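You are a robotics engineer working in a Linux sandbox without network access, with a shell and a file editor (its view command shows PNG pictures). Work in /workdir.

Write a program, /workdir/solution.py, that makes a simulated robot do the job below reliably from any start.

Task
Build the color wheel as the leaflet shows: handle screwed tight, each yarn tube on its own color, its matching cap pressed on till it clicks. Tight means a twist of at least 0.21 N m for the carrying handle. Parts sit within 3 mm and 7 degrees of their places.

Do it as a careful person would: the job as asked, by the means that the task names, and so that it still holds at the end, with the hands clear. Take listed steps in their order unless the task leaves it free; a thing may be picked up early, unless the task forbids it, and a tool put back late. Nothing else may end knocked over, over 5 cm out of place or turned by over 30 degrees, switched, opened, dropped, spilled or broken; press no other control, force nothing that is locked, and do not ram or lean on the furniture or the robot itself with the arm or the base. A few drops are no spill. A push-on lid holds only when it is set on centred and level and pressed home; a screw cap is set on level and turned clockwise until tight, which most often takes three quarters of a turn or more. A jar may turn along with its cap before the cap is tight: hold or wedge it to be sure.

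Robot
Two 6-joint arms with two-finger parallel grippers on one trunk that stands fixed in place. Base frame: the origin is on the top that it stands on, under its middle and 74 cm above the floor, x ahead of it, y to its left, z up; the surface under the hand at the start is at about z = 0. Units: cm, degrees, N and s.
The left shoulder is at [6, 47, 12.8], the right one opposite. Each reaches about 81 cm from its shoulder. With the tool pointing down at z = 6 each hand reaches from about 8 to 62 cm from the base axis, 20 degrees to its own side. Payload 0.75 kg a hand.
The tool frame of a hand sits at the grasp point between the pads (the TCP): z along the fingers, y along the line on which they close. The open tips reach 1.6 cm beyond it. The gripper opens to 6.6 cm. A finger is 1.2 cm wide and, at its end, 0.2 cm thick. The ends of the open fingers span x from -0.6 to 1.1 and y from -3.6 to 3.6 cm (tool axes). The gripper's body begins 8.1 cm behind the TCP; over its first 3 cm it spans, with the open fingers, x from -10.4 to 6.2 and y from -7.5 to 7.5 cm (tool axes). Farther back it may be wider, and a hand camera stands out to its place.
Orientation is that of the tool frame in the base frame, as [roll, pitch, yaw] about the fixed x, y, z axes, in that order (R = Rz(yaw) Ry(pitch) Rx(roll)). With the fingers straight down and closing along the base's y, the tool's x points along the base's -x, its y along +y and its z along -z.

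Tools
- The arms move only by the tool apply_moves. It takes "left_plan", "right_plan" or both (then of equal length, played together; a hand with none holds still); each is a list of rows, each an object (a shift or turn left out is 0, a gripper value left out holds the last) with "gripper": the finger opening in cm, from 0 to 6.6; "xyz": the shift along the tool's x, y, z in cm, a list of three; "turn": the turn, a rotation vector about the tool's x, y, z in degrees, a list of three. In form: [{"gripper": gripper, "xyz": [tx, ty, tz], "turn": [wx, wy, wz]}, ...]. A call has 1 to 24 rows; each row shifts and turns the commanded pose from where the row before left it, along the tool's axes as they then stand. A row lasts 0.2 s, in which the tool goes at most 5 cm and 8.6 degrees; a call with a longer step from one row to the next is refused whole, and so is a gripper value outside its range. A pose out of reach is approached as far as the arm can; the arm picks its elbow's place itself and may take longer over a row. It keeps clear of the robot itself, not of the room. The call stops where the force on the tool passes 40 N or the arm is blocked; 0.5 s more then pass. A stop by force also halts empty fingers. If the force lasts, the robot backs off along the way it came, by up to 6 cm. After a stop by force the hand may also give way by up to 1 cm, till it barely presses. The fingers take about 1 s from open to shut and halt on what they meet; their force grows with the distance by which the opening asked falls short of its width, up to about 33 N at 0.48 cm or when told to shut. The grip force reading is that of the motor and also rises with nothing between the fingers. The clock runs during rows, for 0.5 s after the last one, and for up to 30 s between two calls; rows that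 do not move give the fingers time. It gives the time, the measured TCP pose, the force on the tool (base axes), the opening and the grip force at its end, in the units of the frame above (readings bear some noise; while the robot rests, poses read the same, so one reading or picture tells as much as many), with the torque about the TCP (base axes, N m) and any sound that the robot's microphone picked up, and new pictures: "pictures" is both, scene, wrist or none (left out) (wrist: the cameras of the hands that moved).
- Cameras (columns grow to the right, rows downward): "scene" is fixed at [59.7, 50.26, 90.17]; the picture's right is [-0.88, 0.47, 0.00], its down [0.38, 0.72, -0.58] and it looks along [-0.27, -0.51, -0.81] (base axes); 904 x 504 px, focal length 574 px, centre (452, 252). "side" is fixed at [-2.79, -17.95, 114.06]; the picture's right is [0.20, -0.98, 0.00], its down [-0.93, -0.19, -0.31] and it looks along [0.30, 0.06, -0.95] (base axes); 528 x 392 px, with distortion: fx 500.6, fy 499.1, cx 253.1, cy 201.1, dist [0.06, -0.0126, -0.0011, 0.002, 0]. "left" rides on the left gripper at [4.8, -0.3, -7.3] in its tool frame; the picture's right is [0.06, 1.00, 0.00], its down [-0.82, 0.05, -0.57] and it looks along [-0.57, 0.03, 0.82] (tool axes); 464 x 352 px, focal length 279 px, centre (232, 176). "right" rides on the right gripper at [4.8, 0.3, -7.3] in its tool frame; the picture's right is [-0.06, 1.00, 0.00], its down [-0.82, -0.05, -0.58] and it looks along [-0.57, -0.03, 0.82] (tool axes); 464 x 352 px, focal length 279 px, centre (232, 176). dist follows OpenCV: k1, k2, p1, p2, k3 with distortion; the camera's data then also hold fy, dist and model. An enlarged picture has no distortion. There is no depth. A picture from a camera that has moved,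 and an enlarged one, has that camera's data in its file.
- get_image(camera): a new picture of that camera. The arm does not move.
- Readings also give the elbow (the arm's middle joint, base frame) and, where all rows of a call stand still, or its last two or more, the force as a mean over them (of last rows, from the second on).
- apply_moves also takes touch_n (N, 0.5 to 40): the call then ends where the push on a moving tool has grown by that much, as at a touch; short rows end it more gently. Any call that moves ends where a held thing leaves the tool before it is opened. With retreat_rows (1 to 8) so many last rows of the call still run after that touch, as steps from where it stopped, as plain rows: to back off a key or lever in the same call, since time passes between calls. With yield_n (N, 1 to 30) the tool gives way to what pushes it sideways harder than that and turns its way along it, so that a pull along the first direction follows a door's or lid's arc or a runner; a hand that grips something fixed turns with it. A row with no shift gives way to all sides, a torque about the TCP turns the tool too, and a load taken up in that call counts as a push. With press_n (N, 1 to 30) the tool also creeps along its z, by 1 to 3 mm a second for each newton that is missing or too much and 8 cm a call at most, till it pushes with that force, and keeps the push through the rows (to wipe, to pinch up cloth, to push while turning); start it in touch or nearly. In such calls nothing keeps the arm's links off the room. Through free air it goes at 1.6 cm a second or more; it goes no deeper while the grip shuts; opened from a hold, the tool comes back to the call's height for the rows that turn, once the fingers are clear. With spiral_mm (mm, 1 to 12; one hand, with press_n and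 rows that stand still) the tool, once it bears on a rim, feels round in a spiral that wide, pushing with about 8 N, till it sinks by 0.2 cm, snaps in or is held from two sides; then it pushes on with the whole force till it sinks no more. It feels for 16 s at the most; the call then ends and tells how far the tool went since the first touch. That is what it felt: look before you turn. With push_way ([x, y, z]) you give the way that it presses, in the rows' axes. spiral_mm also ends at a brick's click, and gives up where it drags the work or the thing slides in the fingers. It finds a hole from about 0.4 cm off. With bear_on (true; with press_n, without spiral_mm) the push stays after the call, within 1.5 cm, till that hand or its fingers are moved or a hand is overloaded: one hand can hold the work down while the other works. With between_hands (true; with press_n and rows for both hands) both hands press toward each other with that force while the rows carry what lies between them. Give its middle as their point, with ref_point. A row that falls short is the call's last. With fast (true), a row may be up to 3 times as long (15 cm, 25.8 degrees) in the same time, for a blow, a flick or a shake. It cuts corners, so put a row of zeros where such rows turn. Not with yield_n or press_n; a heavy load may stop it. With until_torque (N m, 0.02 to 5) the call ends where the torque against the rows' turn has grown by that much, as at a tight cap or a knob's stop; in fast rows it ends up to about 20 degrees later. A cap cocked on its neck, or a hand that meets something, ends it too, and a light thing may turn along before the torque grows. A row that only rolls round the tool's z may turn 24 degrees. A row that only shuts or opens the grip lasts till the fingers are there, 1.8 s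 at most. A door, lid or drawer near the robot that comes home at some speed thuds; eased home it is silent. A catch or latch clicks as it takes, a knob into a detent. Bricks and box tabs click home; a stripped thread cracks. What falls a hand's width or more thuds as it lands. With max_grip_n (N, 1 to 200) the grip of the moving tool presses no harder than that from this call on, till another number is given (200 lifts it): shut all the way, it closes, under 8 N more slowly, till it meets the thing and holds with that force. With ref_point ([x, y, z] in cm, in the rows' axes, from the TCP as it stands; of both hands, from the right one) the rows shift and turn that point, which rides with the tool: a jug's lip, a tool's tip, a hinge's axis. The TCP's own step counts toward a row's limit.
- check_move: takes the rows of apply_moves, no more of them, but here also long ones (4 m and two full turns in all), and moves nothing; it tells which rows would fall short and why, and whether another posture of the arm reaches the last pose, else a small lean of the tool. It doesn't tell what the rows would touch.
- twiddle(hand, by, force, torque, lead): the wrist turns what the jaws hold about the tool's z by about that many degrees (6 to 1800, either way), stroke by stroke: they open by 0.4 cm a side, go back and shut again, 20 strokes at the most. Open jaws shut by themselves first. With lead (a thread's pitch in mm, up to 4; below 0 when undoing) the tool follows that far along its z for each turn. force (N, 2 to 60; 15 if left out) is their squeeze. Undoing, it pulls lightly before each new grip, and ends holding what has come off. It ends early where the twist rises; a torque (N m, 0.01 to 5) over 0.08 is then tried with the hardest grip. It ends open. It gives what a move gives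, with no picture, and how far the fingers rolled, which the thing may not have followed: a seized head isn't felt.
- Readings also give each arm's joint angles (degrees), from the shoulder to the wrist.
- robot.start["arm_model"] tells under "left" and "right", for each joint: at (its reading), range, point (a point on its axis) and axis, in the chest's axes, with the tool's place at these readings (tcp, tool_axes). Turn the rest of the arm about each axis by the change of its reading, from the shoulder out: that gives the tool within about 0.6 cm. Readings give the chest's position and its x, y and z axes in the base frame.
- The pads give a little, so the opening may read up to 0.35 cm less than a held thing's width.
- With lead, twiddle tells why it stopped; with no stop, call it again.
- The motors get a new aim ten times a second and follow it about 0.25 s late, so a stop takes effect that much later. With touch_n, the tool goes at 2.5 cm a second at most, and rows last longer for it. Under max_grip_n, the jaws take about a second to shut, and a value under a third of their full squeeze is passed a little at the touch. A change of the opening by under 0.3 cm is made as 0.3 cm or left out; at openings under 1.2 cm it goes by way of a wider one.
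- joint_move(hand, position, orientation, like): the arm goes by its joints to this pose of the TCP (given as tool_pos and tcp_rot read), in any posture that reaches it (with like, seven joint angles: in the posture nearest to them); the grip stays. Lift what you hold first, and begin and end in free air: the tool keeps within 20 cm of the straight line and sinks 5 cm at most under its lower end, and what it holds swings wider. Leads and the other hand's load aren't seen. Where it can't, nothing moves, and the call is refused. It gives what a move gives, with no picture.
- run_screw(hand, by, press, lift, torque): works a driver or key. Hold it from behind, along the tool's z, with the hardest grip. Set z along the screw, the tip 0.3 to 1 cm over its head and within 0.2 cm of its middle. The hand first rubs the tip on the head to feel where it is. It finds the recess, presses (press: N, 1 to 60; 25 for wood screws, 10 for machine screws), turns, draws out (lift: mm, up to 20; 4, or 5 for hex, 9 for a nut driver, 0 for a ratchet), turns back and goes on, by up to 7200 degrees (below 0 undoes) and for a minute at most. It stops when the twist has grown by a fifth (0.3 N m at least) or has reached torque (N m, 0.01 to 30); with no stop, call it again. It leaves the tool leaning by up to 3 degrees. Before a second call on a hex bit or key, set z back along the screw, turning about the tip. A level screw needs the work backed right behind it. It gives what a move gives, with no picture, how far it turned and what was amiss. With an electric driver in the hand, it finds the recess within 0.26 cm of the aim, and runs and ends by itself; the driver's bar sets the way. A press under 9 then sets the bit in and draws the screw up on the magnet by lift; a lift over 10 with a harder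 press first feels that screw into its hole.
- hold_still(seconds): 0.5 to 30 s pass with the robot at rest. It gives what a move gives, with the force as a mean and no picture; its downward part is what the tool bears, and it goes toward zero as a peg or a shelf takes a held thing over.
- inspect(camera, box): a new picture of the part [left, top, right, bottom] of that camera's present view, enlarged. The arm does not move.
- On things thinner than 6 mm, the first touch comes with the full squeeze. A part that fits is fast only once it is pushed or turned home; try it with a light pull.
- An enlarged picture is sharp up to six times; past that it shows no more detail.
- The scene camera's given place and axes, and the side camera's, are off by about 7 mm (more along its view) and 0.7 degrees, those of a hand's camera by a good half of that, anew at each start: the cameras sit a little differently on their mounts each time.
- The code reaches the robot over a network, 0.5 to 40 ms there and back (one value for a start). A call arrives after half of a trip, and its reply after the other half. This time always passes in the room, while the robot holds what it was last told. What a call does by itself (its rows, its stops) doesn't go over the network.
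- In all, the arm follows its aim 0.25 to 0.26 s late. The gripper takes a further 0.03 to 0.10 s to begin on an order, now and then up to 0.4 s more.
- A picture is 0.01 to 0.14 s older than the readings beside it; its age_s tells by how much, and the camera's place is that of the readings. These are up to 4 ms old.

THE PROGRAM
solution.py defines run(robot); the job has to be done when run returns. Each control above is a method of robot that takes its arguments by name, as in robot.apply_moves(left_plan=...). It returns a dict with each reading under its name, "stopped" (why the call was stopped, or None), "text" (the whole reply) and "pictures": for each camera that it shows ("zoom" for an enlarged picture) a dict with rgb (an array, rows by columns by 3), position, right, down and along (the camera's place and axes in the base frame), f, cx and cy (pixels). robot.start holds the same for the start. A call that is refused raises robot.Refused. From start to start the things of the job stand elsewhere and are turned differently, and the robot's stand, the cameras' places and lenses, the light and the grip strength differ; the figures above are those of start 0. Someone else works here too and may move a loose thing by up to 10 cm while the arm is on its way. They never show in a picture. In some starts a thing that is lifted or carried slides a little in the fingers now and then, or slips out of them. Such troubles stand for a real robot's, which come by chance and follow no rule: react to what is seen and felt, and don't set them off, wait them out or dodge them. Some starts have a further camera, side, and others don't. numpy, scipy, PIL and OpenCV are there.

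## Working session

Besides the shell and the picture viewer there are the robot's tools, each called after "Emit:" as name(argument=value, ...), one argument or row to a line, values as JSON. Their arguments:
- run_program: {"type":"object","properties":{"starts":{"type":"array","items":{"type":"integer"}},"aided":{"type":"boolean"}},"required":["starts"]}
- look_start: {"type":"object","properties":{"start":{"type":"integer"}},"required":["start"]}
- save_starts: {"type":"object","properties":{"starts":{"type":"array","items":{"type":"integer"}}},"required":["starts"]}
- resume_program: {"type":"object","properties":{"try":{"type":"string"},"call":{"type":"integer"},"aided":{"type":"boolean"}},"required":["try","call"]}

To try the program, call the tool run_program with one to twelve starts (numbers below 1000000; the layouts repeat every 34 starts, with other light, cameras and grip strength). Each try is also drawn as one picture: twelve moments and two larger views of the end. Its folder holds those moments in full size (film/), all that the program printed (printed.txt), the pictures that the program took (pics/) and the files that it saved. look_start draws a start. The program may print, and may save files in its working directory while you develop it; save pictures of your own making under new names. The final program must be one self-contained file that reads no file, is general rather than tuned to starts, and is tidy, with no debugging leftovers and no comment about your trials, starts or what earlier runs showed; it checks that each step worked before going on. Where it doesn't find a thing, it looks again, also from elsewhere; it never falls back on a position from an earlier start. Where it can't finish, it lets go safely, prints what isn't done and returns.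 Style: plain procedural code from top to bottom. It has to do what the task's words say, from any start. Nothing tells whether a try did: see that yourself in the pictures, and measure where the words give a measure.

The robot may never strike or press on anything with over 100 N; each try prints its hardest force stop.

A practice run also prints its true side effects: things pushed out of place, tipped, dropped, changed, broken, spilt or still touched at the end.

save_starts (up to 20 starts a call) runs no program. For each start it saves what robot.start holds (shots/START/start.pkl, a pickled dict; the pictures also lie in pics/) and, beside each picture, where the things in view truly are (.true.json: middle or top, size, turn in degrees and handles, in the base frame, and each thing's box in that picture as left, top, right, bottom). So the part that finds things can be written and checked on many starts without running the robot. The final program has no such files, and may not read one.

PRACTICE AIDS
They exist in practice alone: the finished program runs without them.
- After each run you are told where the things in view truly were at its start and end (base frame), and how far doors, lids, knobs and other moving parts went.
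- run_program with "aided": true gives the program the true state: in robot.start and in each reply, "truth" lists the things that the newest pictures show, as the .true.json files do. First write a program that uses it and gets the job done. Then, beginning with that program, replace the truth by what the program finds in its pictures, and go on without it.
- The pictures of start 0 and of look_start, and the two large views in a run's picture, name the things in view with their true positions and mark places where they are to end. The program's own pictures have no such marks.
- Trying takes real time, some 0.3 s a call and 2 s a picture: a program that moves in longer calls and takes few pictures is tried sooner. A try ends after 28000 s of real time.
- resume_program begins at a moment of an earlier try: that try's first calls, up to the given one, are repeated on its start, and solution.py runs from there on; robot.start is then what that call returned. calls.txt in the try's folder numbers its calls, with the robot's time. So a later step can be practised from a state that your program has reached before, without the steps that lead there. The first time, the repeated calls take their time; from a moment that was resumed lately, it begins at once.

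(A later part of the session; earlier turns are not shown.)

```bash
cd /workdir; cat src/55_room.py src/60_start.py
```

```text
# ---------------------------------------------------------------- keeping clear of things
#
# Fixtures are shaped like the parts, with boxes (two opposite corners) besides the cylinders.

BODY.update({
    'wheel': [(WHEEL_RADIUS, 0, WHEEL_TOP), (1.0, 0, STUD_TOP)],
    'pole': [(5.5, -2, 80)],
    'arm base': [(10.6, 0, 1.2), (7.0, 0, 17)],
    'board': [((-13.5, -13.9, 0), (13.5, 13.9, 0.8))],
    'racks': [((1.5, -10.1, 0), (11.8, 10.1, 2.8))],
    'pegs': [((-3.8, -11, 0), (3.8, 3, 1.6)), ((-8.3, 9.3, 0), (-6.7, 10.9, 2.4)), ((6.5, 9.6, 0), (7.5, 10.6, 2.4))],
    'leaflet': [((0, -21.1, -12), (14, 21.1, 30.2))],
    'unseen things': [((-10, -90, 0), (90, 90, 11.5))],
    'unseen leaflet': [((0, -60, -5), (20, 60, 45))],
})
FINGER_LEVELS = np.array([[1.6, -0.3, 0.8, 0.1, 0.25], [0, -1.0, 1.3, 0.15, 1.05],        # z, x range, y range
                          [-2.5, -1.8, 2.0, 0.4, 2.15], [-5, -2.85, 2.85, 0.7, 3.05], [-7, -2.85, 2.85, 0.7, 3.2]])
HAND_BALLS = np.array([[x, y, -8.6, 2.1] for x in (-1.4, 1.4) for y in np.linspace(-6.3, 6.3, 7)]
                      + [[x, y, z, 2.2] for x in (-10.1, -7.6, -5.1) for y in (-1.9, 1.9) for z in (-9.6, -12.2)]
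                      + [[4.6, y, z, 2.0] for y in (-0.8, 0.8) for z in (-8.2, -10.2)]
                      + [[0, 0, z, 5.2] for z in (-13, -16.5)])


def hand_balls(width):
    """Balls (x, y, z, radius) in the tool frame that cover the fingers and the hand's body."""
    levels = np.array([[np.interp(-z, -FINGER_LEVELS[:, 0], column) for column in FINGER_LEVELS.T]
                       for z in (1.6, 0.9, 0.1, -0.8, -1.8, -2.9, -4, -5, -6.2)])
    fingers = [[x, side * (width / 2 + y), z, 0.1] for z, x0, x1, y0, y1 in levels for side in (-1, 1)
               for x, y in ((x0, y0), (x1, y0), (x0, y1), ((x0 + x1) / 2, y1), (x1, y1))]
    return np.vstack([fingers, HAND_BALLS])


def held_balls(held):
    rims = [circle(radius, z, np.linspace(0, 360, 8 if radius < 3 else 30, endpoint=False))[0]
            for radius, low, high in BODY[held.part.kind] for z in np.linspace(low, high, 2 + int((high - low) / 2))]
    points = held.p + np.vstack(rims) @ held.axes.T
    return np.hstack([points, np.full((len(points), 1), 0.15)])


def balls_at(arm, postures, balls):
    """Centres (a row for each posture) and radii of the hand's balls and the forearm's."""
    centres = []
    for q in postures:
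        elbow, wrist, tcp, axes = skeleton(q)
        centres.append(np.vstack([tcp + balls[:, :3] @ axes.T, np.linspace(wrist, elbow, 7)]))
    return shoulder_of(arm) + np.array(centres), np.append(balls[:, 3], [4.8] * 7)


def carried_balls(arm, width=None):
    balls = hand_balls(arm.width if width is None else width)
    return np.vstack([balls, held_balls(arm.held)]) if arm.held else balls


def box_gaps(local, low, high):
    beyond = np.maximum(low - local, local - high)
    return np.linalg.norm(np.maximum(beyond, 0), axis=-1) + np.minimum(beyond.max(-1), 0)


def gaps_to(thing, points):
    local = (points - thing.p) @ thing.axes
    return np.min([cylinder_gaps(local, *shape) if len(shape) == 3 else box_gaps(local, *shape)
                   for shape in BODY[thing.kind]], 0)


def obstacles(world, without=()):
    held = [arm.held.part for arm in world.arms if arm.held]
    return [thing for thing in world.fixtures + world.parts
            if thing.p is not None and not any(thing is other for other in (*without, *held))]


def clearance(world, arm, postures, balls, without=()):
    """The room that is left round the arm in each posture; fingertips may come close to what is flat."""
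    centres, radii = balls_at(arm, postures, balls)
    flat_bonus = 0.5 * (radii < 0.12)
    gaps = centres[..., 2] + flat_bonus
    for thing in obstacles(world, without):
        near = ((centres - thing.p) ** 2).sum(-1) < (18 if thing.kind in VISIBLE else 200) ** 2
        if near.any():
            bonus = np.broadcast_to(flat_bonus, near.shape)[near] if thing.kind in ('board', 'pegs') else 0
            gaps[near] = np.minimum(gaps[near], gaps_to(thing, centres[near]) + bonus)
    return (gaps - radii).min(1)


def room_between_arms(arm, postures, others=None):
    """The least distance from the arm in these postures to the other arm, in its present or the given ones."""
    mine, my_radii = balls_at(arm, postures, carried_balls(arm)[::2])
    theirs, their_radii = balls_at(arm.other, others or [arm.other.q], carried_balls(arm.other)[::2])
    apart = cdist(mine.reshape(-1, 3), theirs.reshape(-1, 3))
    return (apart - np.tile(my_radii, len(mine))[:, None] - np.tile(their_radii, len(theirs))).min()


# ---------------------------------------------------------------- finding a way

def joint_line(a, b):
    return list(np.linspace(a, b, 2 + int(np.abs(b - a).max() / 3)))


def ways_out(arm, q):
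    """Paths that raise the hand from a posture by more and more."""
    p, axes = pose_at(arm, q)
    ways = [[q]]
    for rise in (3, 7, 12):
        path = straight_path(arm, p + rise * UP, axes, q)
        if path and comfortable(path[-1], 0):
            ways.append([q] + path)
    for way in (ways[0], ways[-1]):
        last = way[-1]
        raised = last + np.array([0, -14, 0, 0, 0, 0]), last + np.array([0, -26, 14, 0, 0, 0])
        folded = np.array([last[0], *PARKED[1:5], last[5]])
        ways += [way + joint_line(last, end)[1:] for end in (*raised, folded) if comfortable(end, 0)]
    return ways


def plan_path(world, arm, goal, balls, shun_other):
    """The shortest of some raised paths to a posture that keeps clear of everything, or None."""
    ends = np.array([arm.p, pose_at(arm, goal)[0]])
    room_at_ends = np.minimum(clearance(world, arm, [arm.q, goal], balls), 3) - 0.3

    def clear(path):
        places = np.array([pose_at(arm, q)[0] for q in path])
        needed = np.minimum((room_at_ends + 0.2 * cdist(places, ends)).min(1), 2.2)
        return (np.all(clearance(world, arm, path, balls) > needed)
                and (not shun_other or room_between_arms(arm, path[::2]) > shun_other))

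    def length(way):
        return sum(np.abs((b - a) * [1, 1, 0.6, 0.4, 0.4, 0.3]).max() for a, b in zip(way, way[1:]))

    outs, ins = ([(way, length(way)) for way in ways_out(arm, q) if clear(way)] for q in (arm.q, goal))
    pairs = [(out_length + in_length + length([out[-1], into[-1]]), out, into)
             for out, out_length in outs for into, in_length in ins]
    for _, out, into in sorted(pairs, key=lambda pair: pair[0]):
        middle = joint_line(out[-1], into[-1])
        if clear(middle):
            return out[1:] + middle[1:] + into[-2::-1]
    return None


def travel(world, arm, goal, width=None, make_way=True):
    """Take the arm to a posture; the other arm parks if it is in the way and may give way."""
    balls = carried_balls(arm, max(arm.width, width or 0))
    path = plan_path(world, arm, goal, balls, 0 if make_way else 2.5)
    if path is None:
        raise Trouble(f'no clear way for the {arm.name} arm')
    if make_way and min(room_between_arms(arm, path[::2]) + 4, room_between_arms(arm, [goal])) < 9:
        park(world, arm.other)
    step, turn = (5, 12) if arm.held else (7, 16)
    follow(arm, path, step, turn, grip=width, rest=1)


def park(world, arm):
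    if np.abs(arm.q - PARKED).max() > 3:
        travel(world, arm, PARKED, make_way=False)


def view_postures(arm, target, distances, tilts, step=20):
    """Postures in which the hand's camera has the target in the part of its picture above the fingers."""
    for azimuth in range(0, 360, step):
        for tilt in tilts:
            gaze = rot_z(azimuth) @ rot_y(180 + tilt)
            for roll in range(0, 360, 30):
                axes = gaze @ rot_z(roll) @ rot_y(23)
                for distance in distances:
                    place = target - distance * gaze[:, 2]
                    q = joints_for(arm, place - axes @ CAMERA_PLACE[arm.name], axes)
                    if comfortable(q):
                        yield q, place


def best_view(world, arm, target, distances, tilts, cost=None, others=None):
    """The cheapest view posture that has room; with others, also beside these postures of the other arm."""
    options = [(np.abs(q - arm.q).max() / 150 + 0.5 * strain(q) + (cost(place) if cost else 0), q)
               for q, place in view_postures(arm, target, distances, tilts)]
    balls = hand_balls(OPEN)
    for _, q in sorted(options, key=lambda option: option[0]):
        if clearance(world, arm, [q], balls)[0] > 2.2 and (not others or room_between_arms(arm, [q], others) > 4.5):
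            return q
    return None


def closeup(arm, target, half):
    """An enlarged view that reaches half cm to either side of the target."""
    place, axes = hand_camera(arm.name, arm.error, arm.q)
    given = arm.first_picture
    local = (target - place) @ axes
    size = np.array(given['rgb'].shape[1::-1])
    reach = size / 2 * np.clip(given['f'] * half / local[2] / (size[1] / 2), 1 / 6, 1)
    middle = np.clip(size / 2 + given['f'] * local[:2] / local[2], reach, size - reach)
    reply = arm.robot.inspect(camera=arm.name, box=[*(middle - reach).tolist(), *(middle + reach).tolist()])
    return hand_view(arm, reply['pictures']['zoom'])


# ---------------------------------------------------------------- getting one's bearings

def fixture(kind, p, axes=np.eye(3)):
    return new_part(kind, None, np.array(p, float), axes)


def new_world(robot):
    left, right = new_arm(robot, 'left'), new_arm(robot, 'right')
    left.other, right.other = right, left
    parts = [new_part(kind, None) for kind in ('spacer', 'plate', 'handle')]
    parts += [new_part(kind, color) for kind in ('tube', 'cap') for color in TUBE_ORDER]
    fixtures = [fixture('pole', (0, 0, 0), rot_y(-17)), fixture('unseen things', (0, 0, 0)),
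                fixture('unseen leaflet', (48, 0, 0), rot_y(20))]
    fixtures += [fixture('arm base', at_height(shoulder, 0)) for shoulder in SHOULDER.values()]
    return Record(robot=robot, arms=[left, right], parts=parts, fixtures=fixtures, wheel=None,
                  spacer=parts[0], plate=parts[1], handle=parts[2], strays=[], wheel_lost=False, rng=np.random.default_rng(0))


def free_arms(world):
    return [arm for arm in world.arms if not arm.held]


def scene_view(world):
    return as_view(world.robot.get_image(camera='scene')['pictures']['scene'])


def rough_wheel(world):
    """The wheel's rough pose, from the first pictures or else from further ones."""
    def views():
        yield as_view(world.robot.start['pictures']['scene'])
        for arm in world.arms:
            yield hand_view(arm, arm.first_picture)
        for arm in world.arms:
            park(world, arm)
        yield scene_view(world)
        yield from survey(world, 4, np.array([28, 0, 0]))

    for view in views():
        wheel, share = spot_wheel(view, (28, 0), 25)
        if share > 0.35:
            return wheel
    raise Trouble('the wheel base is nowhere to be seen')


def calibrate(world):
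    """Find the errors of both arms and their cameras from views of the wheel."""
    wheel, sightings = rough_wheel(world), []
    for arm in world.arms:
        park(world, arm.other)

        def allowed(q):
            return clearance(world, arm, [q], hand_balls(OPEN))[0] > 3.5

        for q in telling_postures(arm, wheel, 8, allowed):
            travel(world, arm, q)
            view = look(arm)
            match = match_pattern(view, wheel)
            if match:
                sightings.append((view, match[0]))
                wheel = match[1]
    if min(sum(view.hand == arm.name for view, _ in sightings) for arm in world.arms) < 5:
        raise Trouble('too few views showed the wheel')
    world.wheel, misses = solve_calibration(world.arms, sightings, wheel)
    if max(misses) > 1.5:
        raise Trouble('the views of the wheel do not agree')
    for arm in world.arms:
        arm.balance[:] = white_balance([view for view, _ in sightings if view.hand == arm.name])
    for view, _ in sightings:
        view.hsv = None
    return [view for view, _ in sightings]


def overview_postures(world, arm, count):
    """Random postures that look down on the table from high up."""
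    side, found = np.sign(SHOULDER[arm.name][1]), []
    for _ in range(6 * count):
        lean = world.rng.normal(0, 14, 2)
        axes = turn_matrix([*lean, 0]) @ tool_down(world.rng.uniform(0, 360), -20)
        place = world.rng.uniform((12, -4, 34), (44, 56, 46)) * [1, side, 1]
        q = joints_for(arm, place - axes @ CAMERA_PLACE[arm.name], axes)
        if comfortable(q) and abs(q[5]) < 140:
            found.append(q)
    return [q for q, room in zip(found, clearance(world, arm, found, hand_balls(OPEN))) if room > 3][:count]


def coverage(view, cells):
    """How well a view shows each of these points."""
    sight = cells - view.place
    shown = (sample(open_area(view), project(view, cells), True, 0) > 0) & (sight @ view.axes[:, 2] > 5)
    return shown * np.minimum(1, 44 / np.linalg.norm(sight, axis=1)) ** 2 * np.clip(-unit(sight)[:, 2] * 3 - 1.5, 0, 1)


def survey(world, count, around=None, earlier=()):
    """Take count views that, with the earlier ones, best cover the table or the part of it round a point."""
    cells = level_grid((33, 0), 60, 4, 3).reshape(-1, 3)
    cells = cells[(cells[:, 0] > 8) & (cells[:, 0] < 58)]
    need = np.where(cells[:, 1] > 0, 1.5, 1.0) if around is None else np.exp(-cdist(cells, [around])[:, 0] / 8)
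    for view in earlier:
        need = need * 0.75 ** coverage(view, cells)
    options, chosen = [], []
    for arm in free_arms(world):
        sample_view = hand_view(arm, arm.first_picture)
        sample_view.width = OPEN
        open_area(sample_view)
        for q in overview_postures(world, arm, 200):
            sample_view.place, sample_view.axes = hand_camera(arm.name, arm.error, q)
            options.append((arm, q, coverage(sample_view, cells)))
    for _ in range(count):
        arm, q, shown = options.pop(int(np.argmax([need @ option[2] for option in options])))
        need = need * 0.45 ** shown
        chosen.append((arm, q))
    views = []
    for arm in world.arms[::-1]:
        postures = [q for owner, q in chosen if owner is arm]
        while postures:
            travel(world, arm, postures.pop(int(np.argmin([norm(q - arm.q) for q in postures]))), OPEN)
            views.append(look(arm))
    return views
```

```bash
cd /workdir; cat src/65_find.py src/68_check.py
```

```text
# ---------------------------------------------------------------- finding things

def outline(corners):
    """Points along a run of straight edges round a flat face, and the ways out of it."""
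    corners = np.array(corners, float)
    points = np.concatenate([np.linspace(a, b, 12)[1:-1] for a, b in zip(corners, corners[1:])])
    normal = np.cross(corners[1] - corners[0], corners[2] - corners[1])
    return points, np.repeat(unit(np.cross(np.diff(corners, axis=0), normal)), 10, 0)


BOARD_OUTLINE = outline([[x, y, 0.8] for x, y in ((13.5, 13.9), (-13.5, 13.9), (-13.5, -13.9), (13.5, -13.9), (13.5, 13.9))])
LEAFLET_OUTLINE = outline([[x, y, x * 1.73] for x, y in ((4, 21.1), (0.2, 21.1), (0.2, -21.1), (4, -21.1))])


def find_white_sheet(views, edges, low, high):
    """Place and axes of a white thing with this outline, standing between two corners; or None."""
    points, outward = edges
    images = [np.where(cv2.erode(open_area(view), np.ones((7, 7))) > 0,
                       np.log(cv2.blur(view.rgb.min(2).astype(np.float32), (3, 3)) + 10), np.nan) for view in views]

    def contrast(places, yaw, offset):
        total, count = 0, 0
        for view, image in zip(views, images):
            inner, outer = (sample(image, project(view, places[:, None] + (points + d * outward) @ rot_z(yaw).T),
                                   outside=np.nan) for d in (-offset, offset))
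            total = total + np.nansum(np.clip(inner - outer, -0.1, 0.25), 1)
            count = count + np.isfinite(inner - outer).sum(1)
        return total / (count + len(points))

    yaws = np.arange(-12, 13, 4.)
    for step in (1.6, 0.6, 0.2):
        xs, ys = np.meshgrid(*(np.arange(a, b + 0.01, step) for a, b in zip(low, high)))
        places = np.stack([xs.ravel(), ys.ravel(), 0 * xs.ravel()], 1)
        scores = np.array([contrast(places, yaw, max(0.8 * step, 0.3)) for yaw in yaws])
        i, j = np.unravel_index(scores.argmax(), scores.shape)
        place, yaw = places[j], yaws[i]
        low, high, yaws = place[:2] - 1.125 * step, place[:2] + 1.125 * step, yaw + np.arange(-3, 4) * step * 0.7
    return (place, rot_z(yaw)) if scores.max() > 0.05 else None


def find_fixtures(world, views):
    """Replace the cautious guesses about the table with the boards and the leaflet as they stand."""
    world.fixtures = [thing for thing in world.fixtures if thing.kind != 'unseen things']
    world.fixtures.append(fixture('wheel', at_height(world.wheel, 0)))
    for kinds, low, high in ((('board', 'racks'), (24, 8), (44, 52)), (('board', 'pegs'), (24, -52), (44, -8))):
        pose = find_white_sheet(views, BOARD_OUTLINE, low, high)
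        world.fixtures += [fixture(kind, *pose) for kind in kinds if pose]
    pose = find_white_sheet(views, LEAFLET_OUTLINE, (46, -16), (60, 16))
    if pose:
        world.fixtures = [thing for thing in world.fixtures if thing.kind != 'unseen leaflet']
        world.fixtures.append(fixture('leaflet', pose[0], pose[1] @ rot_y(30)))


def cover(image, view, points):
    """Blank the part of an image that shows the body round these points."""
    if np.all((points - view.place) @ view.axes[:, 2] > 1):
        cv2.fillConvexPoly(image, cv2.convexHull(np.round(project(view, points)).astype(np.int32)), 0)


def body_points(part, grow=0.0):
    """For each of a part's cylinders, points round its two rims."""
    return [part.p + np.vstack([circle(radius + grow, z, np.arange(0, 360, 30))[0] for z in (low - grow, high + grow)])
            @ part.axes.T for radius, low, high in BODY[part.kind]]


def unexplained(world, view, part, grow=0.15):
    """The pixels that show neither the camera's own fingers nor a known thing of the part's color."""
    free = cv2.erode(open_area(view), np.ones((5, 5)))
    for other in neighbours(world, part):
        for points in body_points(other, grow) if other.color == part.color and 'plate' not in (part.kind, other.kind) else ():
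            cover(free, view, points)
    for k, color in enumerate(COLORS):
        if color == part.color:
            arc = circle(WHEEL_RADIUS, 0, np.linspace(-33, 33, 7) - 60 * k)[0]
            cover(free, view, on_wheel(world.wheel, np.vstack([arc, 0.28 * arc])))
    return free


def material(view, part):
    """The pixels that plainly show the part's material."""
    saturation = hsv_of(view)[..., 1]
    if part.color in ('red', 'orange', 'yellow'):
        return (likeness(view, part) > 0.4) & (saturation > 0.43)
    if part.color:
        return likeness(view, part) > 0.22
    return (likeness(view, part) > 0.42) & (saturation < (0.52 if part.kind == 'plate' else 0.25))


def layers_for(world, views, part):
    return [(view, material(view, part).astype(np.float32), unexplained(world, view, part)) for view in views]


SHAPES = {'tube': (1.08, 4.15), 'cap': (1.55, 0.78), 'spacer': (1.5, 2.1), 'handle': (1.38, 3.3), 'plate': (8.7, 0.3)}
INSIDE = np.array([[a, b, 0, 0] for a in np.linspace(-0.9, 0.9, 10) for b in np.linspace(-0.8, 0.8, 5)])
STENCIL = np.vstack([INSIDE, [[a, b, 0, b] for a in np.linspace(-0.9, 0.9, 6) for b in (-1, 1)],
                     [[a, b, a, 0] for a in (-1, 1) for b in (-0.7, 0, 0.7)]])


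def silhouette_match(kind, layers, centres, ups):
    """How well cylinders in these poses fill the part's color and end where it ends, up to 1."""
    radius, half = SHAPES[kind]
    inner = len(INSIDE)
    gained, seen = np.zeros(len(centres)), np.zeros(len(centres))
    for view, image, free in layers:
        sight = unit(centres - view.place)
        across = unit(np.cross(ups, sight) + 1e-6)
        cos = np.minimum(np.abs((ups * sight).sum(1)), 1)[:, None]
        reach = half * np.sqrt(1 - cos ** 2) + radius * cos * np.sqrt(1 - STENCIL[:, 1] ** 2)
        length, width = STENCIL[:, 0] * reach + 0.7 * STENCIL[:, 2], STENCIL[:, 1] * radius + 0.7 * STENCIL[:, 3]
        points = centres[:, None] + length[..., None] * np.cross(sight, across)[:, None] + width[:, None] * across[:, None]
        pixels = project(view, points)
        weight = np.minimum(1, 35 / np.linalg.norm(centres - view.place, axis=1)) ** 2 * (sight @ view.axes[:, 2] > 0.3)
        valid = sample(free, pixels, True, 0) * weight[:, None]
        values = sample(image, pixels) * valid
        gained += values[:, :inner].mean(1) - 1.3 * values[:, inner:].mean(1)
        seen += valid[:, :inner].mean(1)
    return gained / (seen + 0.4)


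def sitting_badly(world, kind, centres, ups):
    """How far cylinders in these poses float above, or sink into, whatever is under them."""
    radius, half = SHAPES[kind]
    lowest = centres[:, 2] - half * np.abs(ups[:, 2]) - radius * np.sqrt(np.maximum(1 - ups[:, 2] ** 2, 0))
    inside = [-gaps_to(thing, centres) for thing in world.fixtures if thing.kind in ('leaflet', 'arm base', 'pole')]
    return np.clip(lowest - 1.3, 0, 1) + np.maximum(-0.3 - lowest, 0) + 3 * np.clip(np.max(inside, 0) + 0.6, 0, 2)


def blob_poses(kind, layers):
    """Resting poses that would put a part on some patch of its color."""
    radius, half = SHAPES[kind]
    rests = [(1.8, UP)] if kind == 'plate' else [(0.6 + half, UP)] + [(0.5 + radius, direction(a)) for a in range(0, 180, 20)]
    rests += [(4.2, unit(direction(a) + UP)) for a in range(0, 360, 30)] if kind == 'tube' else []
    centres, ups = [], []
    for view, image, free in layers:
        _, _, stats, middles = cv2.connectedComponentsWithStats((image * free).astype(np.uint8))
        for area, middle in zip(stats[1:, cv2.CC_STAT_AREA], middles[1:] + 0.5):
            spot = on_level(view, middle, 2)
            size = area * (norm(spot - view.place) / view.f) ** 2 / (4 * radius * max(radius, half))
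            if 0.15 < size < 3.5 and 2 < spot[0] < 68 and abs(spot[1]) < 68:
                centres += [on_level(view, middle, z) for z, _ in rests]
                ups += [up for _, up in rests]
    return np.array(centres), np.array(ups)


def best_silhouette(world, part, views):
    """The pose in which the part best explains the views, and its score."""
    layers = layers_for(world, views, part)
    centres, ups = blob_poses(part.kind, layers)
    if len(centres) == 0:
        return None, 0
    for spread in (1.2, 0.8, 0.5, 0.25, 0):
        scores = silhouette_match(part.kind, layers, centres, ups) - 0.2 * sitting_badly(world, part.kind, centres, ups)
        scores -= 0.1 * (ups[:, 2] < 0.9) * (part.kind == 'cap')
        order = np.argsort(-scores)
        _, distinct = np.unique(np.round(np.hstack([centres / 3, np.abs(ups[:, 2:])])[order]), axis=0, return_index=True)
        best = np.repeat(order[np.sort(distinct)[:12]], 24)
        noise = world.rng.normal(0, spread, (2, len(best), 3)) * (np.arange(len(best)) % 24 > 0)[:, None]
        centres = centres[best] + noise[0] * ([1.5, 1.5, 0.1] if part.kind == 'plate' else [0.6, 0.6, 0.3])
        ups = unit(ups[best] + 0.12 * noise[1] * (ups[best, 2:] < 1))
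    return new_part(part.kind, part.color, centres[0], axes_along(ups[0] * np.sign(ups[0][2] + 1e-6))), scores.max()


def clearest(views, part, count):
    ring = part.p + SHAPES[part.kind][0] * circle(1, 0, np.arange(0, 360, 45))[0]
    worth = [sample(open_area(view), project(view, ring), True, 0).mean() / norm(view.place - part.p)
             * (unit(part.p - view.place) @ view.axes[:, 2] > 0.3) for view in views]
    return [views[k] for k in np.argsort(worth)[::-1][:count] if worth[k] > 0]


def plate_heading(plate, views):
    """The turn about the plate's axis that puts its holes where the wood is missing."""
    def wood(angle):
        holes = plate.p + circle(RING_CIRCLE, PLATE_FACE, angle + np.arange(0, 360, 60))[0] @ plate.axes.T
        return sum((sample(likeness(view, plate), project(view, holes)) - 1)
                   @ sample(open_area(view), project(view, holes), True, 0) for view in views)
    return min(range(0, 60, 4), key=wood)


def neighbours(world, part):
    return [other for other in world.parts if other is not part and other.p is not None]


def flipped(part):
    return Record(**{**vars(part), 'axes': part.axes * [1, -1, -1]})


def near_pose(part, shift, tilt):
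    """The belief that a part is within about shift cm and tilt degrees of its present pose."""
    p0, up0 = part.p.copy(), part.axes[:, 2].copy()
    return lambda p, axes: np.concatenate([(p - p0) / shift, (axes[:, 2] - up0) / math.radians(tilt)])


def detect(world, parts, views):
    """Look for parts all over the views; those that are found get their poses, the surest first."""
    pending = list(parts)
    for part in pending:
        part.p, part.oriented = None, False
    guesses = {part.name: best_silhouette(world, part, views) for part in pending}
    while pending:
        part = pending.pop(int(np.argmax([guesses[other.name][1] for other in pending])))
        found, score = guesses[part.name]
        if score < 0.3:
            return
        clear = clearest(views, found, 5)
        if part.kind == 'plate':
            found.axes = found.axes @ rot_z(plate_heading(found, clear))
        trials = [found, flipped(found)] if part.kind == 'handle' else [found]
        shares = [fit_pose(trial, clear, neighbours(world, part), (0.8, 0.4, 0.2), near_pose(trial, 1, 12)) for trial in trials]
        if max(shares) > 0.2:
            part.p, part.axes = trials[np.argmax(shares)].p, trials[np.argmax(shares)].axes
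            if part.kind not in ('cap', 'plate') and abs(part.axes[2, 2]) > 0.95:
                part.axes = np.eye(3)
            for other in pending:
                rival = guesses[other.name][0]
                if rival and other.color == part.color and gaps_to(part, rival.p) < 2.5:
                    guesses[other.name] = best_silhouette(world, other, views)


# ---------------------------------------------------------------- keeping track of things

def lose(part, last):
    part.p, part.last, part.done, part.shunned = None, at_height(last, 0), False, []


def search(world):
    """Look for the lost parts, first round where they were last and then all over the table."""
    views = []
    for count in (4, 8, 8):
        lost = [part for part in world.parts if part.p is None]
        if not lost:
            return
        views += survey(world, count, lost[0].last if count == 4 else None, views)
        detect(world, lost, views)


def upright(part):
    return part.axes[2, 2] > math.cos(math.radians(7))


def refit(world, part, views, shift=0.8):
    """Bring a loose part's pose up to date from close views; it is lost if they do not show it there."""
    starts = [(part.axes, 3)]
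    if part.kind == 'cap' and part.axes[2, 2] > 0.6 and shift > 0.5:
        starts = [(np.eye(3), 0.2), (part.axes, 8)] + [(rot_z(angle) @ rot_y(25), 8) for angle in range(0, 360, 90)]
    elif part.kind != 'plate' and upright(part):
        starts = [(np.eye(3), 0.2)]
    reaches = [reach for reach in (1.4, 0.8, 0.4, 0.2, 0.1, 0.06) if reach < 2 * shift]
    trials, shares = [new_part(part.kind, part.color, part.p, axes) for axes, _ in starts], []
    for trial, (_, tilt) in zip(trials, starts):
        belief = near_pose(trial, [shift, shift, 0.25], tilt)
        shares.append(fit_pose(trial, views, neighbours(world, part), reaches, belief) + 0.08 * (tilt < 1))
    if max(shares) < 0.5:
        lose(part, part.p)
        raise Trouble(f'the {part.name} is not where it was')
    part.p, part.axes = trials[np.argmax(shares)].p, trials[np.argmax(shares)].axes


def refit_in_hand(world, arm):
    """Measure with the hand's own camera how its part sits between the fingers."""
    part = arm.held.part
    view = look(arm)
    p, axes = view.tool
    trial = new_part(part.kind, part.color, part.p, part.axes)
    near = near_pose(part, 0.5, 3)

    def belief(centre, turned):
        return [(centre - p) @ axes[:, 1] / 0.1, turned[:, 2] @ axes[:, 1] / 0.02, *near(centre, turned)]

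    if fit_pose(trial, [view], (), belief=belief) > 0.45:
        arm.held = hold_between(p, axes, part, trial)
        update_pose(arm)
    return view


def hold_between(p, axes, part, pose):
    return Record(part=part, p=(pose.p - p) @ axes, axes=axes.T @ pose.axes, spoilt=False)


def watch_for_strays(world, view, around):
    """Notice loose parts that have come near a point, by patches of their color that nothing accounts for."""
    for color in COLORS:
        probe = new_part('cap', color)
        free = unexplained(world, view, probe, 1.0)
        if world.plate.p is not None:
            cover(free, view, np.vstack(body_points(world.plate, 1.0)))
        _, _, stats, middles = cv2.connectedComponentsWithStats(material(view, probe) * free)
        for area, middle in zip(stats[1:, cv2.CC_STAT_AREA], middles[1:]):
            spot = on_level(view, middle, 2)
            if (area * (norm(spot - view.place) / view.f) ** 2 > 2 and norm((spot - around)[:2]) < 10
                    and all(gaps_to(thing, spot) > 1 for thing in world.fixtures if 'leaflet' in thing.kind)
                    and all(norm(spot - earlier) > 4 for earlier in world.strays)):
                world.strays.append(spot)
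                for part in obstacles(world):
                    if part.color == color and not part.done:
                        lose(part, spot)
                raise Trouble(f'something {color} has come in the way')


def openness(view, tube, end):
    """How much one end of a tube looks like the open one, where the bare wall runs on far past the yarn."""
    eye = (view.place - tube.p) @ tube.axes

    def changes(points):
        steps = np.diff(sample(smoothed(view), project(view, tube.p + points @ tube.axes.T)).mean(-2), axis=0)
        return steps - steps.mean(0)

    def past_yarn(lengths):
        return (end * (4.165 + lengths) - 0.185)[:, None] * UP

    half = math.degrees(math.acos(1.25 / math.hypot(eye[0], eye[1])))
    sides = circle(1, 0, heading(eye) + np.array([-half, half]))[0]
    across = np.arange(1.1, 1.42, 0.015)[:, None, None, None] * sides[:, None]
    near, far = (changes(across + past_yarn(np.linspace(*span, 12))) for span in ((-0.1, 0.2), (0.42, 0.68)))
    arc = circle(1.2, 0, heading(eye) + 180 * (eye[2] * end > 4.75) + np.arange(-60, 61, 5))[0]
    bottom = np.linalg.norm(changes(arc + past_yarn(np.arange(0.22, 0.52, 0.015))[:, None]), axis=-1).max()
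    wall = np.clip((near * far).sum() / norm(near) ** 2, 0, 1) + min(norm(far) / norm(near), 1.2)
    return wall - 0.5 * math.log(bottom + 0.002)


def right_way_round(world, part, view):
    """The evidence in a close view that the part's top is the end taken for it; below 0 it is the other."""
    if part.kind == 'tube':
        return openness(view, part, 1) - openness(view, part, -1)
    trials = [Record(**vars(part)), flipped(part)]
    kept, turned = (fit_pose(trial, [view], neighbours(world, part), belief=near_pose(trial, 0.5, 8)) for trial in trials)
    return 12 * (kept - turned)


def examine(world, part):
    """Tell the top of a lying part from its bottom, with as many close views as it takes."""
    arm = min(world.arms, key=lambda arm: norm(part.p - shoulder_of(arm)))
    evidence, places = 0.0, []

    def cost(place):
        return (4 * abs(unit(place - part.p) @ part.axes[:, 2]) + norm(place - part.p) / 20
                + sum(3 * math.exp(-norm(place - earlier) / 5) for earlier in places))

    while abs(evidence) < 1.8 and len(places) < 3:
        q = best_view(world, arm, part.p, (15, 18, 23), (5, 20, 40), cost)
        if q is None:
            raise Trouble(f'there is no good view of the {part.name}')
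        travel(world, arm, q, OPEN)
        view = closeup(arm, part.p, 6)
        refit(world, part, [view])
        evidence += right_way_round(world, part, view)
        places.append(view.place)
    if evidence < 0:
        part.axes = flipped(part).axes
    part.oriented = True
```

```bash
cd /workdir; cat src/70_grasp.py src/75_take.py
```

```text
# ---------------------------------------------------------------- choosing grasps
#
# A hold is a part's pose in the tool frame. The fingers close across the part's axis, at some
# height along it; the hold's lean is the angle between that axis and the tool's. A stance is a
# way for an arm to take or leave a part in a given pose with a given hold.

GRIP_HEIGHTS = {'spacer': (1.1, 0), 'plate': (0.5,), 'handle': (2.4, 0.3), 'tube': (3.3, 1.5, 0), 'cap': (0.1,)}
GRIP_FORCE = {'spacer': 20, 'plate': 30, 'handle': 24, 'tube': 20, 'cap': 20}
SEAT_HEIGHT = {'spacer': 3.1, 'plate': 6.2, 'handle': 11.0, 'tube': 5.75, 'cap': 10.0}
ENTRY = {'spacer': 7.5, 'plate': 3.3, 'handle': 0.8, 'tube': 4.8, 'cap': 1.3}       # first touch, over the seat
SEATING_LEAN = {'spacer': 30, 'plate': 30, 'handle': 0, 'tube': 20, 'cap': 20}
LEANS = (0, 10, -10, 20, -20, 30, -30, 45, -45, 60, -60, 90, -90, 120, -120, 135, -135)
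BACK = 6


def new_hold(part, lean, height):
    axes = tool_down(30, lean).T
    return Record(part=part, p=np.array([0, 0, 1]) - height * axes[:, 2], axes=axes, spoilt=False)


def lean_of(hold):
    return angle_between(hold.axes[:, 2], np.array([0, 0, -1]))


def thickness(hold):
    """The part's width where the fingers touch it."""
    height = (np.array([0, 0, 1]) - hold.p) @ hold.axes[:, 2]
    return 2 * min(BODY[hold.part.kind], key=lambda shape: max(shape[1] - height, height - shape[2]) + shape[0] / 5)[0]


def tool_for(hold, p, axes):
    """The tool pose that puts the held part in a pose."""
    tool = axes @ hold.axes.T
    return p - tool @ hold.p, tool


def seat_of(world, part):
    """The pose in which a part is to end."""
    if part.color is None:
        return at_height(world.wheel, SEAT_HEIGHT[part.kind]), rot_z(world.wheel[2])
    angle = world.wheel[2] - 60 * COLORS.index(part.color)
    angle += wrap(heading(world.plate.axes[:, 0]) - angle, 60)
    return at_height(world.plate.p + RING_CIRCLE * direction(angle), SEAT_HEIGHT[part.kind]), np.eye(3)


def find_stance(world, arm, hold, p, axes, rise=3, liking=None):
    """The best stance from which the hand can both back away open and rise with the part; or None."""
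    part = hold.part
    if part.kind != 'plate':
        axes = rot_z(heading(axes[:, 2])) @ rot_y(angle_between(axes[:, 2], UP))
    options = []
    for spin in range(0, 360, 60 if part.kind == 'plate' else 15):
        tcp, tool = tool_for(hold, p, axes @ rot_z(spin))
        if tool[2, 2] > -0.4 or abs(tool[2, 1]) > 0.45 or not comfortable(joints_for(arm, tcp, tool)):
            continue
        way = [joints_for(arm, tcp + shift, tool) for shift in (*np.outer((0, 1.5, 3.5, BACK), -tool[:, 2]), rise * UP)]
        if all(comfortable(q, 3) for q in way):
            cost = 0.5 * max(map(strain, way)) + 4 * abs(tool[2, 1]) + (liking(tool) if liking else 0)
            options.append((cost, way, tool))
    best = None
    for cost, way, tool in sorted(options, key=lambda option: option[0]):
        for extra, gap in ((0, 2.4), (0.5, 1.2)):
            if best and cost + extra > best.cost:
                continue
            width = thickness(hold) + gap
            room = clearance(world, arm, way, hand_balls(width), [part]).min()
            total = cost + extra + 3 * max(0, 1.2 - room) ** 2
            if room > 0.1 and (best is None or total < best.cost):
                best = Record(arm=arm, hold=hold, cost=total, p=p, axes=tool @ hold.axes, tool=tool, width=width,
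                              q=way[0], back=way[-2], above=way[-1])
    return best


def seating_stance(world, arm, hold):
    """The stance that seats the held part, turned so that the other arm can look across the fingers."""
    part = hold.part
    if hold.spoilt or lean_of(hold) > SEATING_LEAN[part.kind] + (5 if part.kind == 'handle' else 9):
        return None
    p, axes = seat_of(world, part)
    watcher = unit(at_height(shoulder_of(arm.other) - p, 0))
    return find_stance(world, arm, hold, p, axes, ENTRY[part.kind] + 2.5,
                       lambda tool: 1.5 * (tool[:, 0] @ watcher) ** 2 + (lean_of(hold) / 25) ** 2)


def taking_stances(world, part):
    """The best stance for each arm and hold in which the part can be taken from where it is."""
    stances = []
    rise = max(3, SEAT_HEIGHT[part.kind] + ENTRY[part.kind] + 1 - part.p[2]) if on_the_wheel(world, part) else 3

    def liking(tool):
        return sum(3 * math.exp(-norm(turn_vector(tool.T @ failed)) / 25) for failed in part.shunned)

    poses = [part.axes, flipped(part).axes] if part.kind == 'spacer' else [part.axes]
    for lean in LEANS[:7] if part.kind == 'plate' or upright(part) and part.kind == 'tube' else LEANS:
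        for rank, height in enumerate(GRIP_HEIGHTS[part.kind]):
            hold = new_hold(part, lean, height)
            for arm, axes in itertools.product(world.arms, poses) if held_balls(hold)[:, 2].min() > -5.5 else ():
                stance = find_stance(world, arm, hold, part.p, axes, rise, liking)
                if stance:
                    stance.cost += 0.6 * rank + 2 * (1 + stance.tool[2, 2])
                    stances.append(stance)
    return sorted(stances, key=lambda stance: stance.cost)


def on_the_wheel(world, part):
    return norm((part.p - world.wheel)[:2]) < RING_CIRCLE + 1


def free_spots(world, part):
    """Level places on the table or the boards for a part to stand on, with the room round each."""
    spots = level_grid((30, 0), 54, 2, 0).reshape(-1, 3)
    spots = spots[(spots[:, 0] > 9) & (spots[:, 0] < 50)]
    radius = BODY[part.kind][0][0]
    level = np.ones(len(spots), bool)
    for board in (thing for thing in world.fixtures if thing.kind == 'board'):
        beyond = (np.abs((spots - board.p) @ board.axes)[:, :2] - [13.5, 13.9]).max(1)
        level &= np.abs(beyond) > radius + 1.2
        spots[beyond < 0, 2] = 0.8
    room = np.min([gaps_to(thing, spots + 0.7 * UP) for thing in obstacles(world, [part]) if thing.kind != 'board'], 0)
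    room -= radius
    keep = level & (room > 1.5)
    return spots[keep], room[keep]


def likely_spots(world, part, giver, taker, count):
    """A few free spots that suit both the arm that puts the part down and the one that takes it next."""
    spots, room = free_spots(world, part)
    cost = 0.08 * np.maximum(7 - room, 0) ** 2 + cdist(spots, [part.p])[:, 0] / 60 + spots[:, 2]
    for arm, easy in ((giver, 52), (taker, 48)):
        reach = cdist(spots[:, :2], [shoulder_of(arm)[:2]])[:, 0]
        cost += (np.maximum(reach - easy, 0) / 7) ** 2 + (np.maximum(34 - reach, 0) / 7) ** 2
    chosen = []
    for _ in range(count if len(spots) else 0):
        chosen.append(spots[cost.argmin()])
        cost += 3 * np.exp(-cdist(spots, chosen[-1:])[:, 0] / 3)
    return chosen


def plan_move(world, part, takes):
    """Choose one of the stances that take a part, and the one that leaves it: on its seat or on the way there."""
    plans = []
    for take in takes:
        seating = seating_stance(world, take.arm, take.hold)
        if seating:
            plans.append((take.cost + seating.cost, take, seating, True))
    holds = [new_hold(part, lean, GRIP_HEIGHTS[part.kind][0]) for lean in LEANS[:7]]
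    finals = sorted(filter(None, (seating_stance(world, arm, hold) for arm in world.arms for hold in holds)),
                    key=lambda stance: stance.cost)
    if not finals:
        raise Trouble(f'neither arm reaches the place of the {part.name}')
    radius, bottom = BODY[part.kind][0][:2]
    for rest, lift, penalty in ((np.eye(3), -bottom, 2.5), (rot_y(90), radius, 25)):
        for giver in world.arms:
            mine = [take for take in takes if take.arm is giver and (lean_of(take.hold) < 72) == (penalty < 25)][:8]
            for spot in likely_spots(world, part, giver, finals[0].arm, 8) if mine else ():
                least = min((plan[0] for plan in plans), default=math.inf) - penalty
                if mine[0].cost + finals[0].cost > least:
                    break
                p = spot + lift * UP
                nexts = ((final, find_stance(world, final.arm, final.hold, p, rest)) for final in finals[:4])
                onward = min((final.cost + take.cost for final, take in nexts if take), default=12)
                for take in (take for take in mine if take.cost + onward < least):
                    for turn in (0,) if penalty < 25 else range(0, 360, 45):
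                        leave = find_stance(world, giver, take.hold, p, rot_z(turn) @ rest)
                        if leave:
                            plans.append((penalty + take.cost + leave.cost + onward, take, leave, False))
    if not plans:
        raise Trouble(f'there is no way to move the {part.name}')
    return min(plans, key=lambda plan: plan[0])[1:]


# ---------------------------------------------------------------- taking and leaving parts

def gripping(arm):
    return -0.65 < arm.width - thickness(arm.held) < 0.3


def check_grip(arm):
    if not gripping(arm):
        raise Trouble(f'the {arm.held.part.name} is not held well: the opening is {arm.width:.1f} cm')


def matching_axes(axes, part):
    """The axes nearest to the given ones that, by its symmetry, describe the part as it is."""
    up = part.axes[:, 2] * (np.sign(part.axes[:, 2] @ axes[:, 2]) if part.kind == 'spacer' else 1)
    axes = turn_onto(axes[:, 2], up) @ axes
    return axes @ rot_z(wrap(heading(axes.T @ part.axes[:, 0]), 60)) if part.kind == 'plate' else axes


def refit_neighbours(world, part, view):
    for other in neighbours(world, part):
        if not other.done and norm((other.p - part.p)[:2]) < 8 and in_picture(view, project(view, other.p), 15):
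            trial = Record(**vars(other))
            if fit_pose(trial, [view], neighbours(world, other), (0.8, 0.4, 0.2), near_pose(other, 0.5, 2)) > 0.6:
                other.p = trial.p


def take(world, stance):
    """Go for a part, close the fingers on it and lift it; False if a closer look calls for a new plan."""
    arm, part = stance.arm, stance.hold.part
    travel(world, arm, stance.back, stance.width)
    view = look(arm)
    refit(world, part, [view])
    watch_for_strays(world, view, part.p)
    refit_neighbours(world, part, view)
    axes = matching_axes(stance.axes, part)
    p, tool = tool_for(stance.hold, part.p, axes)
    way = straight_path(arm, p, tool)
    if (way is None or norm(part.p - stance.p) > 1.5 or angle_between(axes[:, 2], stance.axes[:, 2]) > 12
            or clearance(world, arm, way, hand_balls(stance.width), [part]).min() < 0):
        return False
    arm.stance = stance
    part.shunned.append(tool)
    glide(arm, p - 1.8 * tool[:, 2], tool, step=2)
    refit(world, part, [look(arm)], 0.35)
    p, tool = tool_for(stance.hold, part.p, matching_axes(axes, part))
    for back in (0.9, 0):
        glide(arm, p - back * tool[:, 2], tool, free=back > 0)
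        if (p - arm.p) @ tool[:, 2] > back + 0.5:
            raise Trouble(f'the fingers met something on their way to the {part.name}')
    set_grip(arm, 0, GRIP_FORCE[part.kind])
    part.axes = matching_axes(axes, part)
    hold = hold_between(arm.p, arm.axes, part, part)
    hold.p[1], hold.axes = 0, turn_onto(hold.axes[:, 2], hold.axes[:, 2] * [1, 0, 1]) @ hold.axes
    arm.held = hold
    check_grip(arm)
    glide(arm, at_height(arm.p, pose_at(arm, stance.above)[0][2]), step=1.5)
    check_grip(arm)
    arm.stance, part.shunned = None, []
    return True


def carry(world, stance):
    travel(world, stance.arm, stance.above)
    check_grip(stance.arm)
    stance.arm.stance = stance


def lower(arm, p, axes, step, give):
    """Come down to a tool pose by small steps, or until something holds the tool back by give cm."""
    top = arm.p[2] - p[2]
    for height in np.linspace(top, 0, max(1, math.ceil(top / step)) + 1)[1:]:
        glide(arm, p + height * UP, axes, free=False)
        if arm.p[2] - p[2] - height > give:
            return


def let_go(arm):
    """Open the fingers and draw the hand back along them."""
    arm.held = None
    set_grip(arm, arm.stance.width)
    arm.stance = None
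    for back in (BACK, BACK / 2, 1):
        path = straight_path(arm, arm.p - back * arm.axes[:, 2], arm.axes)
        if path:
            follow(arm, path, step=2)
            return


def put_down(world, stance):
    arm, part = stance.arm, stance.hold.part
    carry(world, stance)
    watch_for_strays(world, refit_in_hand(world, arm), stance.p)
    p, tool = tool_for(arm.held, stance.p, turn_onto(part.axes[:, 2], stance.axes[:, 2]) @ part.axes)
    glide(arm, p + 1.4 * UP, tool, step=1.5)
    glide(arm, p + 0.7 * UP, tool)
    lower(arm, p - 0.8 * UP, tool, 0.25, 0.17)
    let_go(arm)
```

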